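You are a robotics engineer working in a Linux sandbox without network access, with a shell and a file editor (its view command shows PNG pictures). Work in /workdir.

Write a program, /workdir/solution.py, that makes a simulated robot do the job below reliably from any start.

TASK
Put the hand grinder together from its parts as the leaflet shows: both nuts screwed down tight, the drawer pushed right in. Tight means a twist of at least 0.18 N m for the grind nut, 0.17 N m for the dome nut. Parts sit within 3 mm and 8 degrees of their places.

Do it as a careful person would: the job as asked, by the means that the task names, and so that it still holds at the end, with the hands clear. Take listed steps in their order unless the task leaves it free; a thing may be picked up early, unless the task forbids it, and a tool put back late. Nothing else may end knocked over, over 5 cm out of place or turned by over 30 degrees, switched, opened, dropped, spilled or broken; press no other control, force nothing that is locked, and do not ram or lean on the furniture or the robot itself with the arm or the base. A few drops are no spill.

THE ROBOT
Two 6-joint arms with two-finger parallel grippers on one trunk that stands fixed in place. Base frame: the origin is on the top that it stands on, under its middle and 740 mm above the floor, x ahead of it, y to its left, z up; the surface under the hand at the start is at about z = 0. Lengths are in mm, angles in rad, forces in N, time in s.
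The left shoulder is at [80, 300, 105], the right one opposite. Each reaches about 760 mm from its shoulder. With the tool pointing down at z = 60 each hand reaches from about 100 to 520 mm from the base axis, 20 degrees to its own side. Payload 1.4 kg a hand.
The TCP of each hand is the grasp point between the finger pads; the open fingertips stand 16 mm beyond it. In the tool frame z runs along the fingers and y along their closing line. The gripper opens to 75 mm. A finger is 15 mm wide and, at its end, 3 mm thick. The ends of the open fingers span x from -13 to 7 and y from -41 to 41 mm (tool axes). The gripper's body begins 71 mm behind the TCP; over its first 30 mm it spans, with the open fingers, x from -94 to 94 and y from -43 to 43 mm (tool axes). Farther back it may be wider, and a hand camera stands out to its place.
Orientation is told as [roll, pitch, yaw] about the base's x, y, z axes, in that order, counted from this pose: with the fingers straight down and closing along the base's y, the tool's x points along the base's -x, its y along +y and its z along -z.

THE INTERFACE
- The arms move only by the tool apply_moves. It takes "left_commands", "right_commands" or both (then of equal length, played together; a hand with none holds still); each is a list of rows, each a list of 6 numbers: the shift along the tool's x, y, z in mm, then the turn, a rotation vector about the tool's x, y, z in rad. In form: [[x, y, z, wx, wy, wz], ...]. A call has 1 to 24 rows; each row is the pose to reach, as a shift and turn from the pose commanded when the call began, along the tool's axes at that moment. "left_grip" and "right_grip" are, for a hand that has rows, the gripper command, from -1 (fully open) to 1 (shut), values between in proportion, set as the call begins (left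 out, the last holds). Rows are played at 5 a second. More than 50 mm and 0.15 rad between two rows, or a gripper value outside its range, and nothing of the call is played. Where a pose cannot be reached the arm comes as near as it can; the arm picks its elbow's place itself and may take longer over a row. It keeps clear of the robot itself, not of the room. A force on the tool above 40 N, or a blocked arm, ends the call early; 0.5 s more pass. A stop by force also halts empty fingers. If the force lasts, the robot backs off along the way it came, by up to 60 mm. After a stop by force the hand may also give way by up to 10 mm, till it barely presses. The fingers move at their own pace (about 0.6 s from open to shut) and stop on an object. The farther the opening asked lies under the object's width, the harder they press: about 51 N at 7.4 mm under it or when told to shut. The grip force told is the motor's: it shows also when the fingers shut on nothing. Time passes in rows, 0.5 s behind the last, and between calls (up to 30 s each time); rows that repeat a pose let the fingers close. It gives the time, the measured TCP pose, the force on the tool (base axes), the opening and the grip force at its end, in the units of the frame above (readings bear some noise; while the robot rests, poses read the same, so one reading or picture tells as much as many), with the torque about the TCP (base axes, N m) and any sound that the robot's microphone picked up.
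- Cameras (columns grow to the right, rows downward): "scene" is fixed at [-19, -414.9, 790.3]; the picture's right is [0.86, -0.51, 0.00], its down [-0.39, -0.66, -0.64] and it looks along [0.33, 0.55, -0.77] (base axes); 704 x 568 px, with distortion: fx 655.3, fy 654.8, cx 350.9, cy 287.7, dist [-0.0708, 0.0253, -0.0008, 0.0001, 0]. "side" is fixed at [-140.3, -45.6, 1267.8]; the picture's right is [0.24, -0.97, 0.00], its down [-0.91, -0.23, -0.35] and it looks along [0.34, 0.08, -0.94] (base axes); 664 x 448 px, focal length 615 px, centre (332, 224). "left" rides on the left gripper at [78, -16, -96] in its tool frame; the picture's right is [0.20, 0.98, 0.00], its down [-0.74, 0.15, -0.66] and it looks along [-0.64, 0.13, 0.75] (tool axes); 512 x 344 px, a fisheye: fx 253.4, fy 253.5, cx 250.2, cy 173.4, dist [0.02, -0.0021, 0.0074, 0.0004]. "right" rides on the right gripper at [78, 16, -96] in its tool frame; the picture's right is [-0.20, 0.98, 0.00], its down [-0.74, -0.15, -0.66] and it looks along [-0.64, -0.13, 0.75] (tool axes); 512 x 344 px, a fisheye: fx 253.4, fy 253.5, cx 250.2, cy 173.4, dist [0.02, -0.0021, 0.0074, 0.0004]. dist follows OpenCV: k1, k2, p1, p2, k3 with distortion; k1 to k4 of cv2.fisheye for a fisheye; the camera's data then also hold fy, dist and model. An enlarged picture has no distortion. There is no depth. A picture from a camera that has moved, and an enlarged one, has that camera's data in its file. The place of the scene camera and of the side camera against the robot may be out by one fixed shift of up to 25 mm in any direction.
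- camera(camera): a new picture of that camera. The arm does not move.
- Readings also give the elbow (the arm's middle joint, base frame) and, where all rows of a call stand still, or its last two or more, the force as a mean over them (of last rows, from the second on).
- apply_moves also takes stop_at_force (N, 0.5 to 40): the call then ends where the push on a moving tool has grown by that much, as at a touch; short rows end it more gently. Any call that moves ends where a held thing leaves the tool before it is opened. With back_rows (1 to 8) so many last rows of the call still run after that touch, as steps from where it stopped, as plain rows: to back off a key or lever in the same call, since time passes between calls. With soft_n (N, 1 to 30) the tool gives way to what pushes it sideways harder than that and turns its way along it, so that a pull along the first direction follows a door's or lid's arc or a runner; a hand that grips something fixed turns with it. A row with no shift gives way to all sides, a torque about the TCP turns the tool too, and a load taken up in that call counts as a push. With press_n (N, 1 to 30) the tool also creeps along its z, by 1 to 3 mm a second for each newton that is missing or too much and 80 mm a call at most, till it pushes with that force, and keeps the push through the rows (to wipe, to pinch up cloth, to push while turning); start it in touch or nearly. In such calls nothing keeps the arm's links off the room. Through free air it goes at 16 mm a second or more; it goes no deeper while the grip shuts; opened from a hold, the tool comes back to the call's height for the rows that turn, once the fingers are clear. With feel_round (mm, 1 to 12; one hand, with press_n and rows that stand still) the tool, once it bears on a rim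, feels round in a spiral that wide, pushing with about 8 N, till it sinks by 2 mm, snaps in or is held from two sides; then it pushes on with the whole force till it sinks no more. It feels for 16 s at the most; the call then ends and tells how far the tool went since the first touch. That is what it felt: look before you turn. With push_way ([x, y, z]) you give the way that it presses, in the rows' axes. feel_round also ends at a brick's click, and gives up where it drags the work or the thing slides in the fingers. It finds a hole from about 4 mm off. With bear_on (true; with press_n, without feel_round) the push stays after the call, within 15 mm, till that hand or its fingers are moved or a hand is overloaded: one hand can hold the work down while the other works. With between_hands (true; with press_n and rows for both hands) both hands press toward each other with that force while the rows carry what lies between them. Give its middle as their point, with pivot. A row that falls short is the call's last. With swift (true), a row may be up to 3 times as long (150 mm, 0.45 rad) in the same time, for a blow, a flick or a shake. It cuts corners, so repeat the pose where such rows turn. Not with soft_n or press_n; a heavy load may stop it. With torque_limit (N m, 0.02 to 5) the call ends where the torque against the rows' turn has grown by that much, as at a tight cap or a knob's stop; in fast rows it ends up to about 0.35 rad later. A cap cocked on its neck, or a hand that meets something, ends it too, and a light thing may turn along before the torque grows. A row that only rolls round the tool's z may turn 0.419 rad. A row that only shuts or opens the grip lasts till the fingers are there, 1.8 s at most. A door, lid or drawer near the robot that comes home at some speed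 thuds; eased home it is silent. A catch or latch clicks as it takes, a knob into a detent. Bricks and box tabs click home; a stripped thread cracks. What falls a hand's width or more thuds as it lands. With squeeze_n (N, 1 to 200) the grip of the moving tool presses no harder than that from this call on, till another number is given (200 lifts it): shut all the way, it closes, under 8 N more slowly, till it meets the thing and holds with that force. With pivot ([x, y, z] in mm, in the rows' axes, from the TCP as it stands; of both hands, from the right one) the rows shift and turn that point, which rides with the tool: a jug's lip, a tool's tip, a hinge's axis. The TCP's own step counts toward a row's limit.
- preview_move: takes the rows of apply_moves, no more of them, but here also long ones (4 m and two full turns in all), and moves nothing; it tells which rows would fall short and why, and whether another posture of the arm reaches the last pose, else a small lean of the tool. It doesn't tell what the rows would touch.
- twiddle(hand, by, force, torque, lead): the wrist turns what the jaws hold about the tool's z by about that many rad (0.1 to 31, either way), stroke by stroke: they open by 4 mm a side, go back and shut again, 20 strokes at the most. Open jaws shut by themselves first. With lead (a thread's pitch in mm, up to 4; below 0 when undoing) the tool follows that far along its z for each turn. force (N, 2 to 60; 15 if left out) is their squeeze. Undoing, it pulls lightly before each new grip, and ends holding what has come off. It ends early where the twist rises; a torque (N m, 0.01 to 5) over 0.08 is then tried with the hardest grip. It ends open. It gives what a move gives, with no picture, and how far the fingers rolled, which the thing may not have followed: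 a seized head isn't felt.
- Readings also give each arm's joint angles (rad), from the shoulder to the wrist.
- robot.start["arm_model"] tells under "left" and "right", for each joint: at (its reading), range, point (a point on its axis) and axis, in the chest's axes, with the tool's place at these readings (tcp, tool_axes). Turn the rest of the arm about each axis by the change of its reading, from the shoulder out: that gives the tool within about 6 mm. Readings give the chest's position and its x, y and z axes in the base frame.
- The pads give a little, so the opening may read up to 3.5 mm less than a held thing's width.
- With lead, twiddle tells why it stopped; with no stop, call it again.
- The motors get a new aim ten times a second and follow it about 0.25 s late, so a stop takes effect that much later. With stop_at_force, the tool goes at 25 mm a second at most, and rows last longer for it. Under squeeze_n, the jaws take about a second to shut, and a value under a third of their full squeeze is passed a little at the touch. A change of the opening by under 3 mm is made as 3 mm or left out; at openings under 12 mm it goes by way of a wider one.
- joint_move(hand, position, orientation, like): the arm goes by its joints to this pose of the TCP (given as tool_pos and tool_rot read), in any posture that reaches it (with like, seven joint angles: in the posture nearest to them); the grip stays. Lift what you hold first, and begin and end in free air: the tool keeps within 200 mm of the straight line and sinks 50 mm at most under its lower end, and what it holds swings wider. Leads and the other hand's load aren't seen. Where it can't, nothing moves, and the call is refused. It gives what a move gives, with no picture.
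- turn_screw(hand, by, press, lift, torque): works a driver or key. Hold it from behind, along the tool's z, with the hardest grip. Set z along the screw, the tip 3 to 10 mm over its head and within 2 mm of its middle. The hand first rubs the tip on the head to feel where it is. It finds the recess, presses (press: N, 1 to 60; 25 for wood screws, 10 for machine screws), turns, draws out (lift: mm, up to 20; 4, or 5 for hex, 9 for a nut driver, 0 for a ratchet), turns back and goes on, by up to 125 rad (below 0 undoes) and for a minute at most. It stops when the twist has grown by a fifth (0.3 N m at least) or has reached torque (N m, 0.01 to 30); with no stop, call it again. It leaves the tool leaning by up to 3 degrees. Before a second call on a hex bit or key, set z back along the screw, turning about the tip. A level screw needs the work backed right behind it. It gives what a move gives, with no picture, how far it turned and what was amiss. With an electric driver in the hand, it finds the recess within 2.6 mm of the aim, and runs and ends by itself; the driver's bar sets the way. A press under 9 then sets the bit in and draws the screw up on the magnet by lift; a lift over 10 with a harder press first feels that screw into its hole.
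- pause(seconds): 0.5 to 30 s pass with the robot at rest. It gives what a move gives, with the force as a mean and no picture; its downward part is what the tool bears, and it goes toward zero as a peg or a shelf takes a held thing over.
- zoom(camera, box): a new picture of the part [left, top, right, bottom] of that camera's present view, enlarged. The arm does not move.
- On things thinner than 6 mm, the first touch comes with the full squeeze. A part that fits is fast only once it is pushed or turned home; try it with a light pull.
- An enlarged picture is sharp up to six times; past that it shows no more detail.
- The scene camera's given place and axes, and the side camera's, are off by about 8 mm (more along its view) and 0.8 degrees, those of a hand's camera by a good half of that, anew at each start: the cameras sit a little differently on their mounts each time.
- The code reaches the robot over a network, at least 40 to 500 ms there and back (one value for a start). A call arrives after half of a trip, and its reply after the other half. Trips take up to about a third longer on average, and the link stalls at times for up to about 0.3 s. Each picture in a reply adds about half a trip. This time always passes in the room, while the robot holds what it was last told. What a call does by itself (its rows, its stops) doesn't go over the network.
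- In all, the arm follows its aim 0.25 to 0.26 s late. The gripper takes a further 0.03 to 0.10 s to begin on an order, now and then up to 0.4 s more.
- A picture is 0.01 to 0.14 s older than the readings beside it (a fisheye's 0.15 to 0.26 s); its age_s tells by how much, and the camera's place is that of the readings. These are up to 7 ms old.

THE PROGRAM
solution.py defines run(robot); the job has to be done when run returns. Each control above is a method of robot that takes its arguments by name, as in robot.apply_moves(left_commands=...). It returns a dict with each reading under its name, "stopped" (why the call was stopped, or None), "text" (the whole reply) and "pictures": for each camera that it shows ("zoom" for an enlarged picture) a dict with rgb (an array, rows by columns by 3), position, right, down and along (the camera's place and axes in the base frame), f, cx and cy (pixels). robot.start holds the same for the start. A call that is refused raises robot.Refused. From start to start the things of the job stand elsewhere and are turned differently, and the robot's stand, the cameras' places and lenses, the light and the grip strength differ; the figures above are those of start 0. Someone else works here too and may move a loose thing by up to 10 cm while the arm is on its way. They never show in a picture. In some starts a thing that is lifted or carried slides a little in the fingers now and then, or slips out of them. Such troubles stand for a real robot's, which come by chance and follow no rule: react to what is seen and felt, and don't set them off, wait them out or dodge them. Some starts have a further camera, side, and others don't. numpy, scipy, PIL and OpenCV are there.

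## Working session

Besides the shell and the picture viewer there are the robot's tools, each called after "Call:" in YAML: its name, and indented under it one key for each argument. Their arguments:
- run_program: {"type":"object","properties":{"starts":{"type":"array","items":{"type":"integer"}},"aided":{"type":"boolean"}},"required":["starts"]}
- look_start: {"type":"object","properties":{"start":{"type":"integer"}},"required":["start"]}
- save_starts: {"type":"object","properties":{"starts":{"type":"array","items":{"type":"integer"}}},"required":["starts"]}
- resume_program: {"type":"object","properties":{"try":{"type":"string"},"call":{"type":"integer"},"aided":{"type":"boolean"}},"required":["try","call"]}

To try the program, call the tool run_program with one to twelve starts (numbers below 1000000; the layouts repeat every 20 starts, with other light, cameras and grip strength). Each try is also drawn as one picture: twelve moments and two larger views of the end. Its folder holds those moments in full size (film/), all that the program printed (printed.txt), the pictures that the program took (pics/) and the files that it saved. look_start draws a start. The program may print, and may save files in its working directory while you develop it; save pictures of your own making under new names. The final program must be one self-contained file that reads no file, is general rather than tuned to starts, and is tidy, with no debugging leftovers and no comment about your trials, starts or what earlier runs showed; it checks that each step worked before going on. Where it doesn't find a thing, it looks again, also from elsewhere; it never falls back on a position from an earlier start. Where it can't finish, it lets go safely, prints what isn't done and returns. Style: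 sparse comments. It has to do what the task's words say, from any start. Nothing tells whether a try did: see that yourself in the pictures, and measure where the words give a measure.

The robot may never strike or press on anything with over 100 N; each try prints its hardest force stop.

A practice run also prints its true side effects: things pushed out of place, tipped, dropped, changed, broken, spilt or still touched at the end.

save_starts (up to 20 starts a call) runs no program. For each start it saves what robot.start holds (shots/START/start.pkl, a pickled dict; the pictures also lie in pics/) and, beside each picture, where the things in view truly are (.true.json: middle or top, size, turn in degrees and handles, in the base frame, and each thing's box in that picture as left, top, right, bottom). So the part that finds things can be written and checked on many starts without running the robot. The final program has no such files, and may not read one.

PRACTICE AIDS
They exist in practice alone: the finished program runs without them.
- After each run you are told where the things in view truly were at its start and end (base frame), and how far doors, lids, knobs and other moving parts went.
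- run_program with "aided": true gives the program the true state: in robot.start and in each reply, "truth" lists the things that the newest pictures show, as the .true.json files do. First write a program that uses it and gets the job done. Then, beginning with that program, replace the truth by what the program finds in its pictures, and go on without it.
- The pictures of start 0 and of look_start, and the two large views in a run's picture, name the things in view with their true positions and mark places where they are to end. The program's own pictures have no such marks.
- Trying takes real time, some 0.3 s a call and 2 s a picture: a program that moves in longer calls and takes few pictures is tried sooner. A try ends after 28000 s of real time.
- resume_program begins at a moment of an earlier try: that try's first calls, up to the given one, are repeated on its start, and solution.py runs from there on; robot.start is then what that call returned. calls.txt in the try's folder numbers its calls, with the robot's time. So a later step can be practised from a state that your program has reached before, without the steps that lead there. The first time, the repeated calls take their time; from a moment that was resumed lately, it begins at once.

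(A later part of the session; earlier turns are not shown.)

View /workdir/pics/m.png

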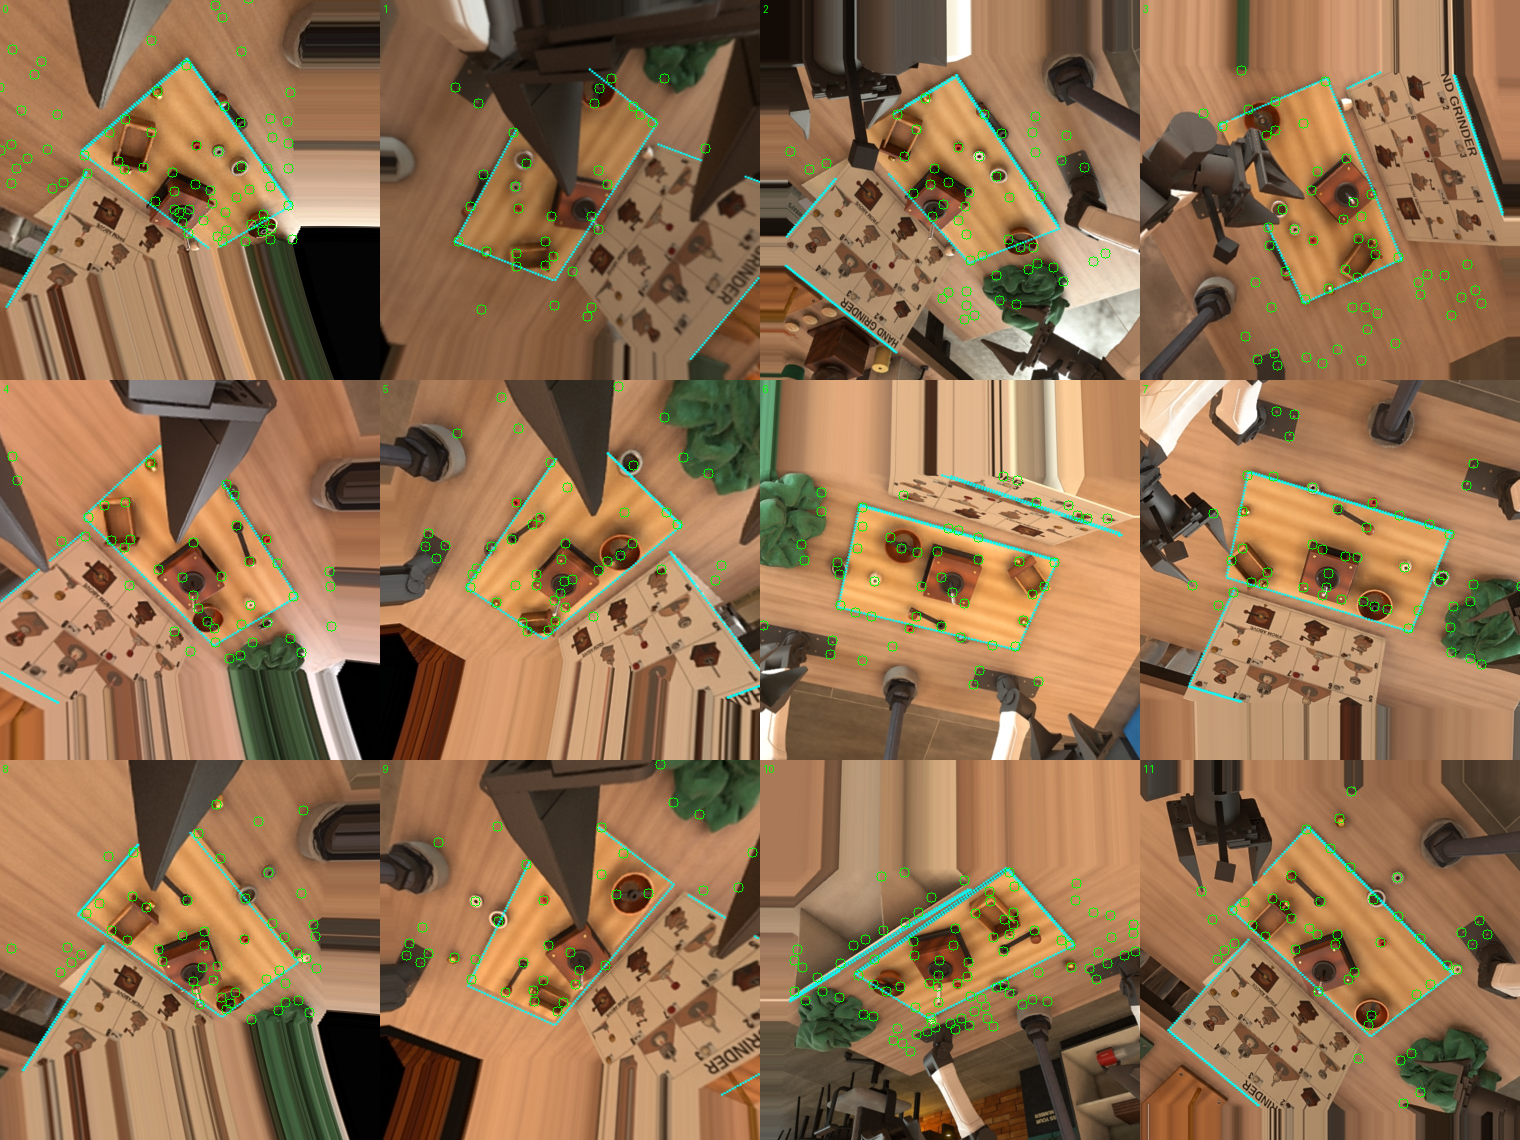

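```bash
cd /workdir && ls -la src dev && wc -l src/*.py && cat src/core.py src/shapes.py
```

```text
dev:
total 512
drwxr-xr-x 3 agent agent  4096 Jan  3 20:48 .
drwxr-xr-x 8 agent agent  4096 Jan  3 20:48 ..
drwxr-xr-x 2 agent agent  4096 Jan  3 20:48 __pycache__
-rw-r--r-- 1 agent agent  2196 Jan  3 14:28 aid.py
-rw-r--r-- 1 agent agent  1360 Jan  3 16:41 aided.py
-rw-r--r-- 1 agent agent  2339 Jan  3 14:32 arm.py
-rw-r--r-- 1 agent agent  1117 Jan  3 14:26 c0.py
-rw-r--r-- 1 agent agent  2229 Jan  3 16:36 c1.py
-rw-r--r-- 1 agent agent  1354 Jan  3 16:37 c1_5.txt
-rw-r--r-- 1 agent agent  2395 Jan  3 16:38 c2.py
-rw-r--r-- 1 agent agent 85577 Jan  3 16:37 cam5.pkl
-rw-r--r-- 1 agent agent 85577 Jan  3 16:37 cam7.pkl
-rw-r--r-- 1 agent agent  2464 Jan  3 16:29 d1.py
-rw-r--r-- 1 agent agent  1048 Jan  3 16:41 d2.py
-rw-r--r-- 1 agent agent  2863 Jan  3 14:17 dims.py
-rw-r--r-- 1 agent agent  1144 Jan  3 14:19 dims2.py
-rw-r--r-- 1 agent agent  1424 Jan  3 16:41 e1.py
-rw-r--r-- 1 agent agent  2683 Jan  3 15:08 ex.py
-rw-r--r-- 1 agent agent  2793 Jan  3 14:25 f1.py
-rw-r--r-- 1 agent agent   674 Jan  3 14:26 f2.py
-rw-r--r-- 1 agent agent  5630 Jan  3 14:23 fit1.pkl
-rw-r--r-- 1 agent agent   655 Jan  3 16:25 h1.py
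-rw-r--r-- 1 agent agent   861 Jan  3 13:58 k0.py
-rw-r--r-- 1 agent agent  1560 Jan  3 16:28 k1.py
-rw-r--r-- 1 agent agent  2673 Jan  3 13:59 kin.py
-rw-r--r-- 1 agent agent  2657 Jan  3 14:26 models.py
-rw-r--r-- 1 agent agent   727 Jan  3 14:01 mont.py
-rw-r--r-- 1 agent agent   947 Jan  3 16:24 plot.py
-rw-r--r-- 1 agent agent   457 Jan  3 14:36 s1.pkl
-rw-r--r-- 1 agent agent   341 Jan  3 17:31 s1.py
-rw-r--r-- 1 agent agent   491 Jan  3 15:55 s10.pkl
-rw-r--r-- 1 agent agent   491 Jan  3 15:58 s11.pkl
-rw-r--r-- 1 agent agent   491 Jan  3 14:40 s2.pkl
-rw-r--r-- 1 agent agent  1065 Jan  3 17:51 s2.py
-rw-r--r-- 1 agent agent   491 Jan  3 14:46 s3.pkl
-rw-r--r-- 1 agent agent   491 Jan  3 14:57 s4.pkl
-rw-r--r-- 1 agent agent   491 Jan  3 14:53 s4_0.pkl
-rw-r--r-- 1 agent agent   491 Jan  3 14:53 s4_1.pkl
-rw-r--r-- 1 agent agent   491 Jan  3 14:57 s4_10.pkl
-rw-r--r-- 1 agent agent   491 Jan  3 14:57 s4_11.pkl
-rw-r--r-- 1 agent agent   491 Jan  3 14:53 s4_2.pkl
-rw-r--r-- 1 agent agent   491 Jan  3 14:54 s4_3.pkl
-rw-r--r-- 1 agent agent   491 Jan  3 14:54 s4_4.pkl
-rw-r--r-- 1 agent agent   491 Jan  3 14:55 s4_5.pkl
-rw-r--r-- 1 agent agent   491 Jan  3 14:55 s4_6.pkl
-rw-r--r-- 1 agent agent   491 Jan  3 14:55 s4_7.pkl
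-rw-r--r-- 1 agent agent   491 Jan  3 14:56 s4_8.pkl
-rw-r--r-- 1 agent agent   491 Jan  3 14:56 s4_9.pkl
-rw-r--r-- 1 agent agent   491 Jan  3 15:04 s5.pkl
-rw-r--r-- 1 agent agent   457 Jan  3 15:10 s6.pkl
-rw-r--r-- 1 agent agent   457 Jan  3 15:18 s7.pkl
-rw-r--r-- 1 agent agent   491 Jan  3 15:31 s8.pkl
-rw-r--r-- 1 agent agent   491 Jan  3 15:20 s8_0.pkl
-rw-r--r-- 1 agent agent   491 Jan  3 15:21 s8_1.pkl
-rw-r--r-- 1 agent agent   491 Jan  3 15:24 s8_10.pkl
-rw-r--r-- 1 agent agent   491 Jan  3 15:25 s8_11.pkl
-rw-r--r-- 1 agent agent   491 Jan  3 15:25 s8_12.pkl
-rw-r--r-- 1 agent agent   491 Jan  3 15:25 s8_13.pkl
-rw-r--r-- 1 agent agent   491 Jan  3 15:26 s8_14.pkl
-rw-r--r-- 1 agent agent   491 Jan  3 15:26 s8_15.pkl
-rw-r--r-- 1 agent agent   491 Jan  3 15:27 s8_16.pkl
-rw-r--r-- 1 agent agent   491 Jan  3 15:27 s8_17.pkl
-rw-r--r-- 1 agent agent   491 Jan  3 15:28 s8_18.pkl
-rw-r--r-- 1 agent agent   491 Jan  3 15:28 s8_19.pkl
-rw-r--r-- 1 agent agent   491 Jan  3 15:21 s8_2.pkl
-rw-r--r-- 1 agent agent   491 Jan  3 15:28 s8_20.pkl
-rw-r--r-- 1 agent agent   491 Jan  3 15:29 s8_21.pkl
-rw-r--r-- 1 agent agent   491 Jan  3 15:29 s8_22.pkl
-rw-r--r-- 1 agent agent   491 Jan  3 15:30 s8_23.pkl
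-rw-r--r-- 1 agent agent   491 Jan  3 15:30 s8_24.pkl
-rw-r--r-- 1 agent agent   491 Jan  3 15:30 s8_25.pkl
-rw-r--r-- 1 agent agent   491 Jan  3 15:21 s8_3.pkl
-rw-r--r-- 1 agent agent   491 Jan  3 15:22 s8_4.pkl
-rw-r--r-- 1 agent agent   491 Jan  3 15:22 s8_5.pkl
-rw-r--r-- 1 agent agent   491 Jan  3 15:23 s8_6.pkl
-rw-r--r-- 1 agent agent   491 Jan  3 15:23 s8_7.pkl
-rw-r--r-- 1 agent agent   491 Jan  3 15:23 s8_8.pkl
-rw-r--r-- 1 agent agent   491 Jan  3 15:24 s8_9.pkl
-rw-r--r-- 1 agent agent   491 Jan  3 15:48 s9.pkl
-rw-r--r-- 1 agent agent   438 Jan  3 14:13 v0.py
-rw-r--r-- 1 agent agent   969 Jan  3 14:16 v1.py
-rw-r--r-- 1 agent agent 12701 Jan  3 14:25 vis.py

src:
total 68
drwxr-xr-x 3 agent agent  4096 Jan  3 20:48 .
drwxr-xr-x 8 agent agent  4096 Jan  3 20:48 ..
drwxr-xr-x 2 agent agent  4096 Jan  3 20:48 __pycache__
-rw-r--r-- 1 agent agent  8057 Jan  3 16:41 arms.py
-rw-r--r-- 1 agent agent  3993 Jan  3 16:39 core.py
-rw-r--r-- 1 agent agent  9284 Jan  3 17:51 shapes.py
-rw-r--r-- 1 agent agent  7009 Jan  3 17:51 survey.py
-rw-r--r-- 1 agent agent  8478 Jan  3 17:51 vision.py
-rw-r--r-- 1 agent agent 10901 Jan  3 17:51 world.py
  146 src/arms.py
  124 src/core.py
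  175 src/shapes.py
  118 src/survey.py
  158 src/vision.py
  234 src/world.py
  955 total
import copy
import itertools
import cv2
import numpy as np
from scipy.spatial.transform import Rotation

# ---------------------------------------------------------------- geometry

X, Y, Z = np.eye(3)
SAME = np.eye(4)
DOWN = np.diag([-1., 1, -1, 1])


def first(pair):
    return pair[0]


def norm(v):
    return np.linalg.norm(v, axis=-1)


def unit(v):
    return v / (norm(v)[..., None] + 1e-12)


def wrap(angle, period=2 * np.pi):
    return (angle + period / 2) % period - period / 2


def shift(v):
    v = np.asarray(v, float)
    T = np.tile(SAME, v.shape[:-1] + (1, 1))
    T[..., :3, 3] = v
    return T


def spin(axis, angle):
    angle = np.asarray(angle, float)[..., None, None]
    K = np.zeros((4, 4))
    K[:3, :3] = np.cross(np.eye(3), axis)
    return SAME + np.sin(angle) * K + (1 - np.cos(angle)) * (K @ K)


def inv(T):
    back = np.tile(SAME, T.shape[:-2] + (1, 1))
    back[..., :3, :3] = np.swapaxes(T[..., :3, :3], -1, -2)
    back[..., :3, 3:] = -back[..., :3, :3] @ T[..., :3, 3:]
    return back


def apply(T, points):
    """Points through one pose, or an (n, 3) array of them through a stack of poses."""
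    origin = T[:3, 3] if T.ndim == 2 else T[..., None, :3, 3]
    return np.asarray(points, float) @ np.swapaxes(T[..., :3, :3], -1, -2) + origin


def nudge(T, centre, step):
    """Move T by step[:3] and turn it about centre by the rotation vector step[3:]."""
    return shift(centre + step[:3]) @ spin(unit(step[3:]), norm(step[3:])) @ shift(-centre) @ T


def step_between(A, B, point=np.zeros(3)):
    """The nudge that takes A to B, about a point given in their own frame."""
    return np.r_[apply(B, point) - apply(A, point), Rotation.from_matrix(B[:3, :3] @ A[:3, :3].T).as_rotvec()]


def heading(v):
    return np.arctan2(v[..., 1], v[..., 0])


def slant(v):
    return np.arccos(np.clip(v[..., 2], -1, 1))


def pointing(yaw, tilt):
    """A tool whose fingers lean by tilt towards yaw, the camera trailing."""
    return spin(Z, yaw) @ spin(Y, -np.asarray(tilt)) @ DOWN


# ---------------------------------------------------------------- kinematics

SIDES = {"left": 1, "right": -1}
LOWEST = np.array([-2.5, -1.535, .035, -1.535, -1.535, -2.059])
HIGHEST = np.array([2.5, 2.059, 3.054, 1.535, 1.535, 2.059])
AXES = (Z, Y, Y, Y, X, Z)
LINKS = np.array([(20, 0, 105), (0, 0, 264), (-60, 0, 245), (0, 0, 74.06), (0, 0, 0), (44, 0, 166.3)])


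def arm_base(hand):
    return np.array([60., 300 * SIDES[hand], 0])


def link_frames(hand, q):
    """The frames at the base, shoulder, elbow, wrist joints and tool."""
    frames = [shift(arm_base(hand) + 0 * q[..., :3])]
    for i, (axis, link) in enumerate(zip(AXES, LINKS)):
        frames.append(frames[-1] @ spin(axis, q[..., i]) @ shift(link))
    return frames


def solve_joints(hand, T):
    """Joint angles for tool poses; nan where out of reach."""
    wrist = T[..., :3, 3] - T[..., :3, :3] @ LINKS[5] - arm_base(hand)
    swing = heading(wrist)
    M = spin(Z, -swing) @ T
    pitch = np.arctan2(M[..., 0, 2], M[..., 2, 2]) % (2 * np.pi)
    out = norm(wrist[..., :2]) - LINKS[0, 0] - LINKS[3, 2] * np.sin(pitch)
    high = wrist[..., 2] - LINKS[0, 2] - LINKS[3, 2] * np.cos(pitch)
    upper, fore = norm(LINKS[1:3])
    cosine = (out**2 + high**2 - upper**2 - fore**2) / (2 * upper * fore)
    bend = np.arccos(np.where(np.abs(cosine) < .985, cosine, np.nan))
    shoulder = np.arctan2(out, high) - np.arctan2(fore * np.sin(bend), upper + fore * np.cos(bend))
    elbow = bend + np.arctan2(-LINKS[2, 0], LINKS[2, 2])
    lean, roll = np.arcsin(np.clip(-M[..., 1, 2], -1, 1)), np.arctan2(M[..., 1, 0], M[..., 1, 1])
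    return np.stack([swing, shoulder, elbow, pitch - shoulder - elbow, lean, roll], -1)


def joint_room(q):
    return np.nan_to_num(np.minimum(q - LOWEST, HIGHEST - q).min(-1), nan=-9)


def read_tool(reply, hand):
    roll, pitch, yaw = reply[hand + "_tool_rot"]
    return shift(reply[hand + "_tool_pos"]) @ spin(Z, yaw) @ spin(Y, pitch) @ spin(X, roll) @ DOWN
from core import *

# ---------------------------------------------------------------- shapes


class Piece:
    """A simple solid: a grid of surface points, an inside test and a hull (frame, half sizes, radius)."""

    def moved(self, T):
        twin = copy.copy(self)
        twin.back, twin.grid, twin.hull = self.back @ inv(T), apply(T, self.grid), (T @ self.hull[0], self.hull[1])
        return twin


class Turned(Piece):
    """A solid of revolution from its (radius, height) outline."""

    def __init__(self, outline, frame=SAME):
        outline = np.array(outline, float)
        self.back, self.low = inv(frame), outline[:, 1].min() - 1
        cells = np.round((outline - [0, self.low]) * 4).astype(np.int32)
        raster = np.zeros((cells[:, 1].max() + 6, cells[:, 0].max() + 6), np.uint8)
        self.raster = cv2.erode(cv2.fillPoly(raster, [cells], 1), np.ones((3, 3), np.uint8))
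        around = np.arange(48) * 2 * np.pi / 48
        r, z = outline.T[:, :, None]
        self.grid = apply(frame, np.dstack([r * np.cos(around), r * np.sin(around), z + 0 * around]))
        self.hull = frame @ shift(Z * (z.max() + z.min()) / 2), np.array([0, 0, np.ptp(z) / 2, r.max()])

    def holds(self, points):
        p = apply(self.back, points)
        col = np.minimum(norm(p[..., :2]) * 4 + .5, self.raster.shape[1] - 1).astype(int)
        row = np.clip((p[..., 2] - self.low) * 4 + .5, 0, self.raster.shape[0] - 1).astype(int)
        return self.raster[row, col] > 0


class Loft(Piece):
    """A solid through rectangles (x0, x1, y0, y1, z) of rising z."""

    def __init__(self, rows, frame=SAME):
        self.rows, self.back = np.array(rows, float), inv(frame)
        grid = self.rows[:, [[1, 3, 4], [0, 3, 4], [0, 2, 4], [1, 2, 4]]]
        self.grid = apply(frame, np.vstack([0 * grid[:1] + grid[0].mean(0), grid, 0 * grid[:1] + grid[-1].mean(0)]))
        low, high = grid.min((0, 1)), grid.max((0, 1))
        self.hull = frame @ shift((low + high) / 2), np.r_[(high - low) / 2, 0]

    def holds(self, points):
        x, y, z = np.moveaxis(apply(self.back, points), -1, 0)
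        levels = self.rows[:, 4]
        x0, x1, y0, y1 = (np.interp(z, levels, side) if np.ptp(side) else side[0] for side in self.rows.T[:4])
        return (x > x0 + .3) & (x < x1 - .3) & (y > y0 + .3) & (y < y1 - .3) & (z > levels[0] + .3) & (z < levels[-1] - .3)


def block(x0, x1, y0, y1, z0, z1, frame=SAME):
    return Loft([(x0, x1, y0, y1, z0), (x0, x1, y0, y1, z1)], frame)


def tube(bore, radius, z0, z1, inner=.8, outer=.8):
    return Turned([(bore + inner, z0), (radius - outer, z0), (radius, z0 + outer), (radius, z1 - outer),
                   (radius - outer, z1), (bore + inner, z1), (bore, z1 - inner), (bore, z0 + inner)])


def grid_edges(v):
    """Rows of start, end and the normals of the two faces that meet there."""
    beside, above = np.roll(v, -1, 1), np.roll(v, -1, 0)
    normal = unit(np.cross(np.roll(above, -1, 1) - v, above - beside))
    rings = np.dstack([v, beside, normal, np.roll(normal, 1, 0)])
    sides = np.dstack([v, above, normal, np.roll(normal, 1, 1)])
    e = np.vstack([rings.reshape(-1, 12), sides.reshape(-1, 12)])
    bent = np.abs(e[:, 6:9] - e[:, 9:]).max(1) > 1e-4
    return e[bent & (norm(e[:, :3] - e[:, 3:6]) > .05) & (norm(e[:, 6:9]) > .5) & (norm(e[:, 9:]) > .5)]


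class Shape:
    def __init__(self, pieces):
        self.pieces = pieces
        edges = np.vstack([grid_edges(piece.grid) for piece in pieces])
        count = np.ceil(norm(edges[:, 3:6] - edges[:, :3]) / 5).astype(int)
        index = np.concatenate([np.arange(n) for n in count])[:, None]
        edges = np.repeat(edges, count, 0)
        self.span = (edges[:, 3:6] - edges[:, :3]) / np.repeat(count, count)[:, None]
        self.start = edges[:, :3] + index * self.span
        self.faces = edges[:, 6:].reshape(-1, 2, 3)
        self.sharp = self.faces.prod(1).sum(1) < .8
        self.middle = (self.start.min(0) + self.start.max(0)) / 2
        self.radius = norm(self.start - self.middle).max()


def screened(pieces, points, eye):
    """Which points lie behind any of the pieces, seen from the eye."""
    hidden = np.zeros(len(points), bool)
    if not len(points):
        return hidden
    ray, frames, sizes = unit(eye - points), *(np.array(column) for column in zip(*(piece.hull for piece in pieces)))
    half = (sizes[:, :3] + sizes[:, 3:] * [1, 1, 0])[:, None]
    p, d = (points - frames[:, None, :3, 3]) @ frames[:, :3, :3], ray @ frames[:, :3, :3] + 1e-9
    a, b = (-half - p) / d, (half - p) / d
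    near, far = np.maximum(np.minimum(a, b).max(2), .6), np.minimum(np.maximum(a, b).min(2), norm(eye - points))
    for k in np.flatnonzero((near < far).any(1)):
        i = np.flatnonzero((near[k] < far[k]) & ~hidden)
        depth = near[k, i, None] + (far - near)[k, i, None] * np.linspace(.01, .99, 20)
        hidden[i] = pieces[k].holds(points[i, None] + ray[i, None] * depth[..., None]).any(1)
    return hidden


SHAFT_TOP = 166
BOARD = np.array([250, 140, 10])
BODY = [
    block(-63, 63, -56, 63, 3, 14), block(-52, -30.3, -52, 52, 13.9, 50.1), block(30.3, 52, -52, 52, 13.9, 50.1),
    block(-52, 52, 42, 52, 13.9, 50.1), block(-56.7, 56.7, -52, 56.7, 50, 63.5),
    Turned([(22.5, 63.4), (29, 63.4), (29, 70.5), (27.8, 71.7), (23.7, 71.7), (22.5, 70.5)]),
    Turned([(0, 60), (3.9, 60), (3.9, SHAFT_TOP - 1), (2.9, SHAFT_TOP), (0, SHAFT_TOP)]),
    *(Turned([(0, 62.5), (3, 62.5), (3, 64.1), (0, 64.6)], shift((x, y, 0))) for x in (-44, 44) for y in (-42.3, 42.3))]
PIECES = {
    "body": BODY,
    "cone burr": [Turned([(5.27, 0), (14.8, 0), (15, 10.2), (9.27, 22), (5.27, 22), (4.27, 21), (4.27, 1)])],
    "ring burr": [tube(15.2, 22, 0, 20, 1.2, 1.2)],
    "hopper": [
        Turned([(23.7, 0), (28.3, 0), (28.3, 12.1), (32.1, 15.5), (43.6, 37.8), (43.6, 38.2), (40.5, 38.2), (23.7, 15.5)]),
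        block(-40, 40, -4.83, 4.83, 32.45, 36.65), tube(5.3, 10, 30.6, 52, .7, .9)],
    "grind nut": [tube(4.27, 15, 0, 10, .85, .85)],
    "lock ring": [tube(4.33, 10, 0, 10)],
    "crank": [
        tube(4.07, 11.4, 0, 11.8, .6), block(9, 91.5, -5.8, 5.8, .57, 3.3),
        Turned([(0, 3), (5, 3), (6.8, 12), (11.56, 21.7), (11.9, 28.5), (10.8, 32.1), (5, 35.5), (0, 36)], shift(X * 84))],
    "dome nut": [Turned([
        (5, 0), (11.3, 0), (12.1, .8), (12.1, 12.3),
        *((11.46 * np.cos(a), 11.7 + 8.3 * np.sin(a)) for a in np.linspace(0, np.pi / 2, 8)), (0, 13), (4.2, 13), (4.2, .8)])],
    "drawer": [
        block(-29.1, -25.6, 0, 88.4, 0, 32.9), block(25.6, 29.1, 0, 88.4, 0, 32.9), block(-29.1, 29.1, 84.9, 88.4, 0, 32.9),
        block(-29.1, 29.1, 0, 88.4, 0, 4), block(-36, 36, -7.2, 0, 0, 40.3),
        Turned([(0, 0), (4, 0), (4, 11.8), (8.7, 12.9), (8.7, 19.9), (7.7, 21), (0, 21)], shift((0, -7.2, 21.5)) @ spin(X, np.pi / 2))],
    "board": [block(-BOARD[0], BOARD[0], -BOARD[1], BOARD[1], 0, BOARD[2])],
    "leaflet": [block(-210, 210, 0, 3, 0, 297, spin(X, -.47))],
}
TRUNK = Turned([(0, 0), (55, 0), (55, 60), (30, 60), (30, 500), (0, 500)])
# a finger's cross-sections: x0, x1, inner and outer face beyond the opening, z
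FINGER = np.array([(-62, 7.8, 3.2, 28, -63), (-59.8, 7.6, 3.2, 22.7, -47.3), (-28, 7.3, .8, 7.45, -10.6), (-4.6, 7, 0, 2.8, 16)])


def finger_pieces(width, sections=FINGER):
    return [Loft([(x0, x1, *sorted(side * (width / 2 + np.array(faces))), z) for x0, x1, *faces, z in sections]) for side in (-1, 1)]


def arm_pieces(hand, frames, width):
    tool, aside = frames[6], -16 * SIDES[hand]
    return [piece.moved(tool) for piece in finger_pieces(width)] + [
        block(-94, 15, -60, 60, -101, -70, tool), block(-80, -8, -38, 38, -166, -100, tool),
        block(-38, 38, -45, 45, -74, 38, frames[4]), block(-35, 35, -38, 38, -245, 35, frames[3]),
        block(-35, 100, -45, 45, -290, -200, frames[3]), block(-42, 42, -42, 42, -300, 0, frames[2]),
        block(-45, 45, -45, 45, 0, 145, frames[0]), block(15, 100, aside - 22, aside + 22, -120, -78, tool)]


def hand_balls(hand, width):
    """Rows of x, y, z, radius that cover the hand, the fingers first."""
    balls = []
    for z, count in ((14.6, 2), (6, 3), (-10, 3), (-29, 3), (-47, 3), (-60, 3)):
        x0, x1, inner, outer = (np.interp(z, FINGER[:, 4], column) for column in FINGER.T[:4])
        r = (outer - inner) / 2
        balls += [(x, side * (width / 2 + inner + r), z, r) for x in np.linspace(x0 + r, x1 - r, count) for side in (-1, 1)]
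    balls += [(x, y, -88, 19) for x in (-77, -52, -27, -2) for y in (-42, -14, 14, 42)]
    balls += [(x, -.2 * x * SIDES[hand], -100, r) for x, r in ((25, 16), (50, 16), (80, 26))]
    return np.array(balls + [(-44, 0, -130, 42), (-44, 0, -166, 42)])


def hull_distance(points, frame, size):
    """Signed distance to a box or upright cylinder: half sizes and radius."""
    d = np.abs((points - frame[:3, 3]) @ frame[:3, :3]) - size[:3]
    flat = norm(np.maximum(d[..., :2], 0)) + np.minimum(d[..., :2].max(-1), 0) - size[3]
    return np.hypot(np.maximum(flat, 0), np.maximum(d[..., 2], 0)) + np.minimum(np.maximum(flat, d[..., 2]), 0)


def rod_distance(points, a, b):
    along = (b - a)[..., None, :]
    p = points - a[..., None, :]
    return norm(p - along * np.clip((p * along).sum(-1) / (along**2).sum(-1), 0, 1)[..., None])
```

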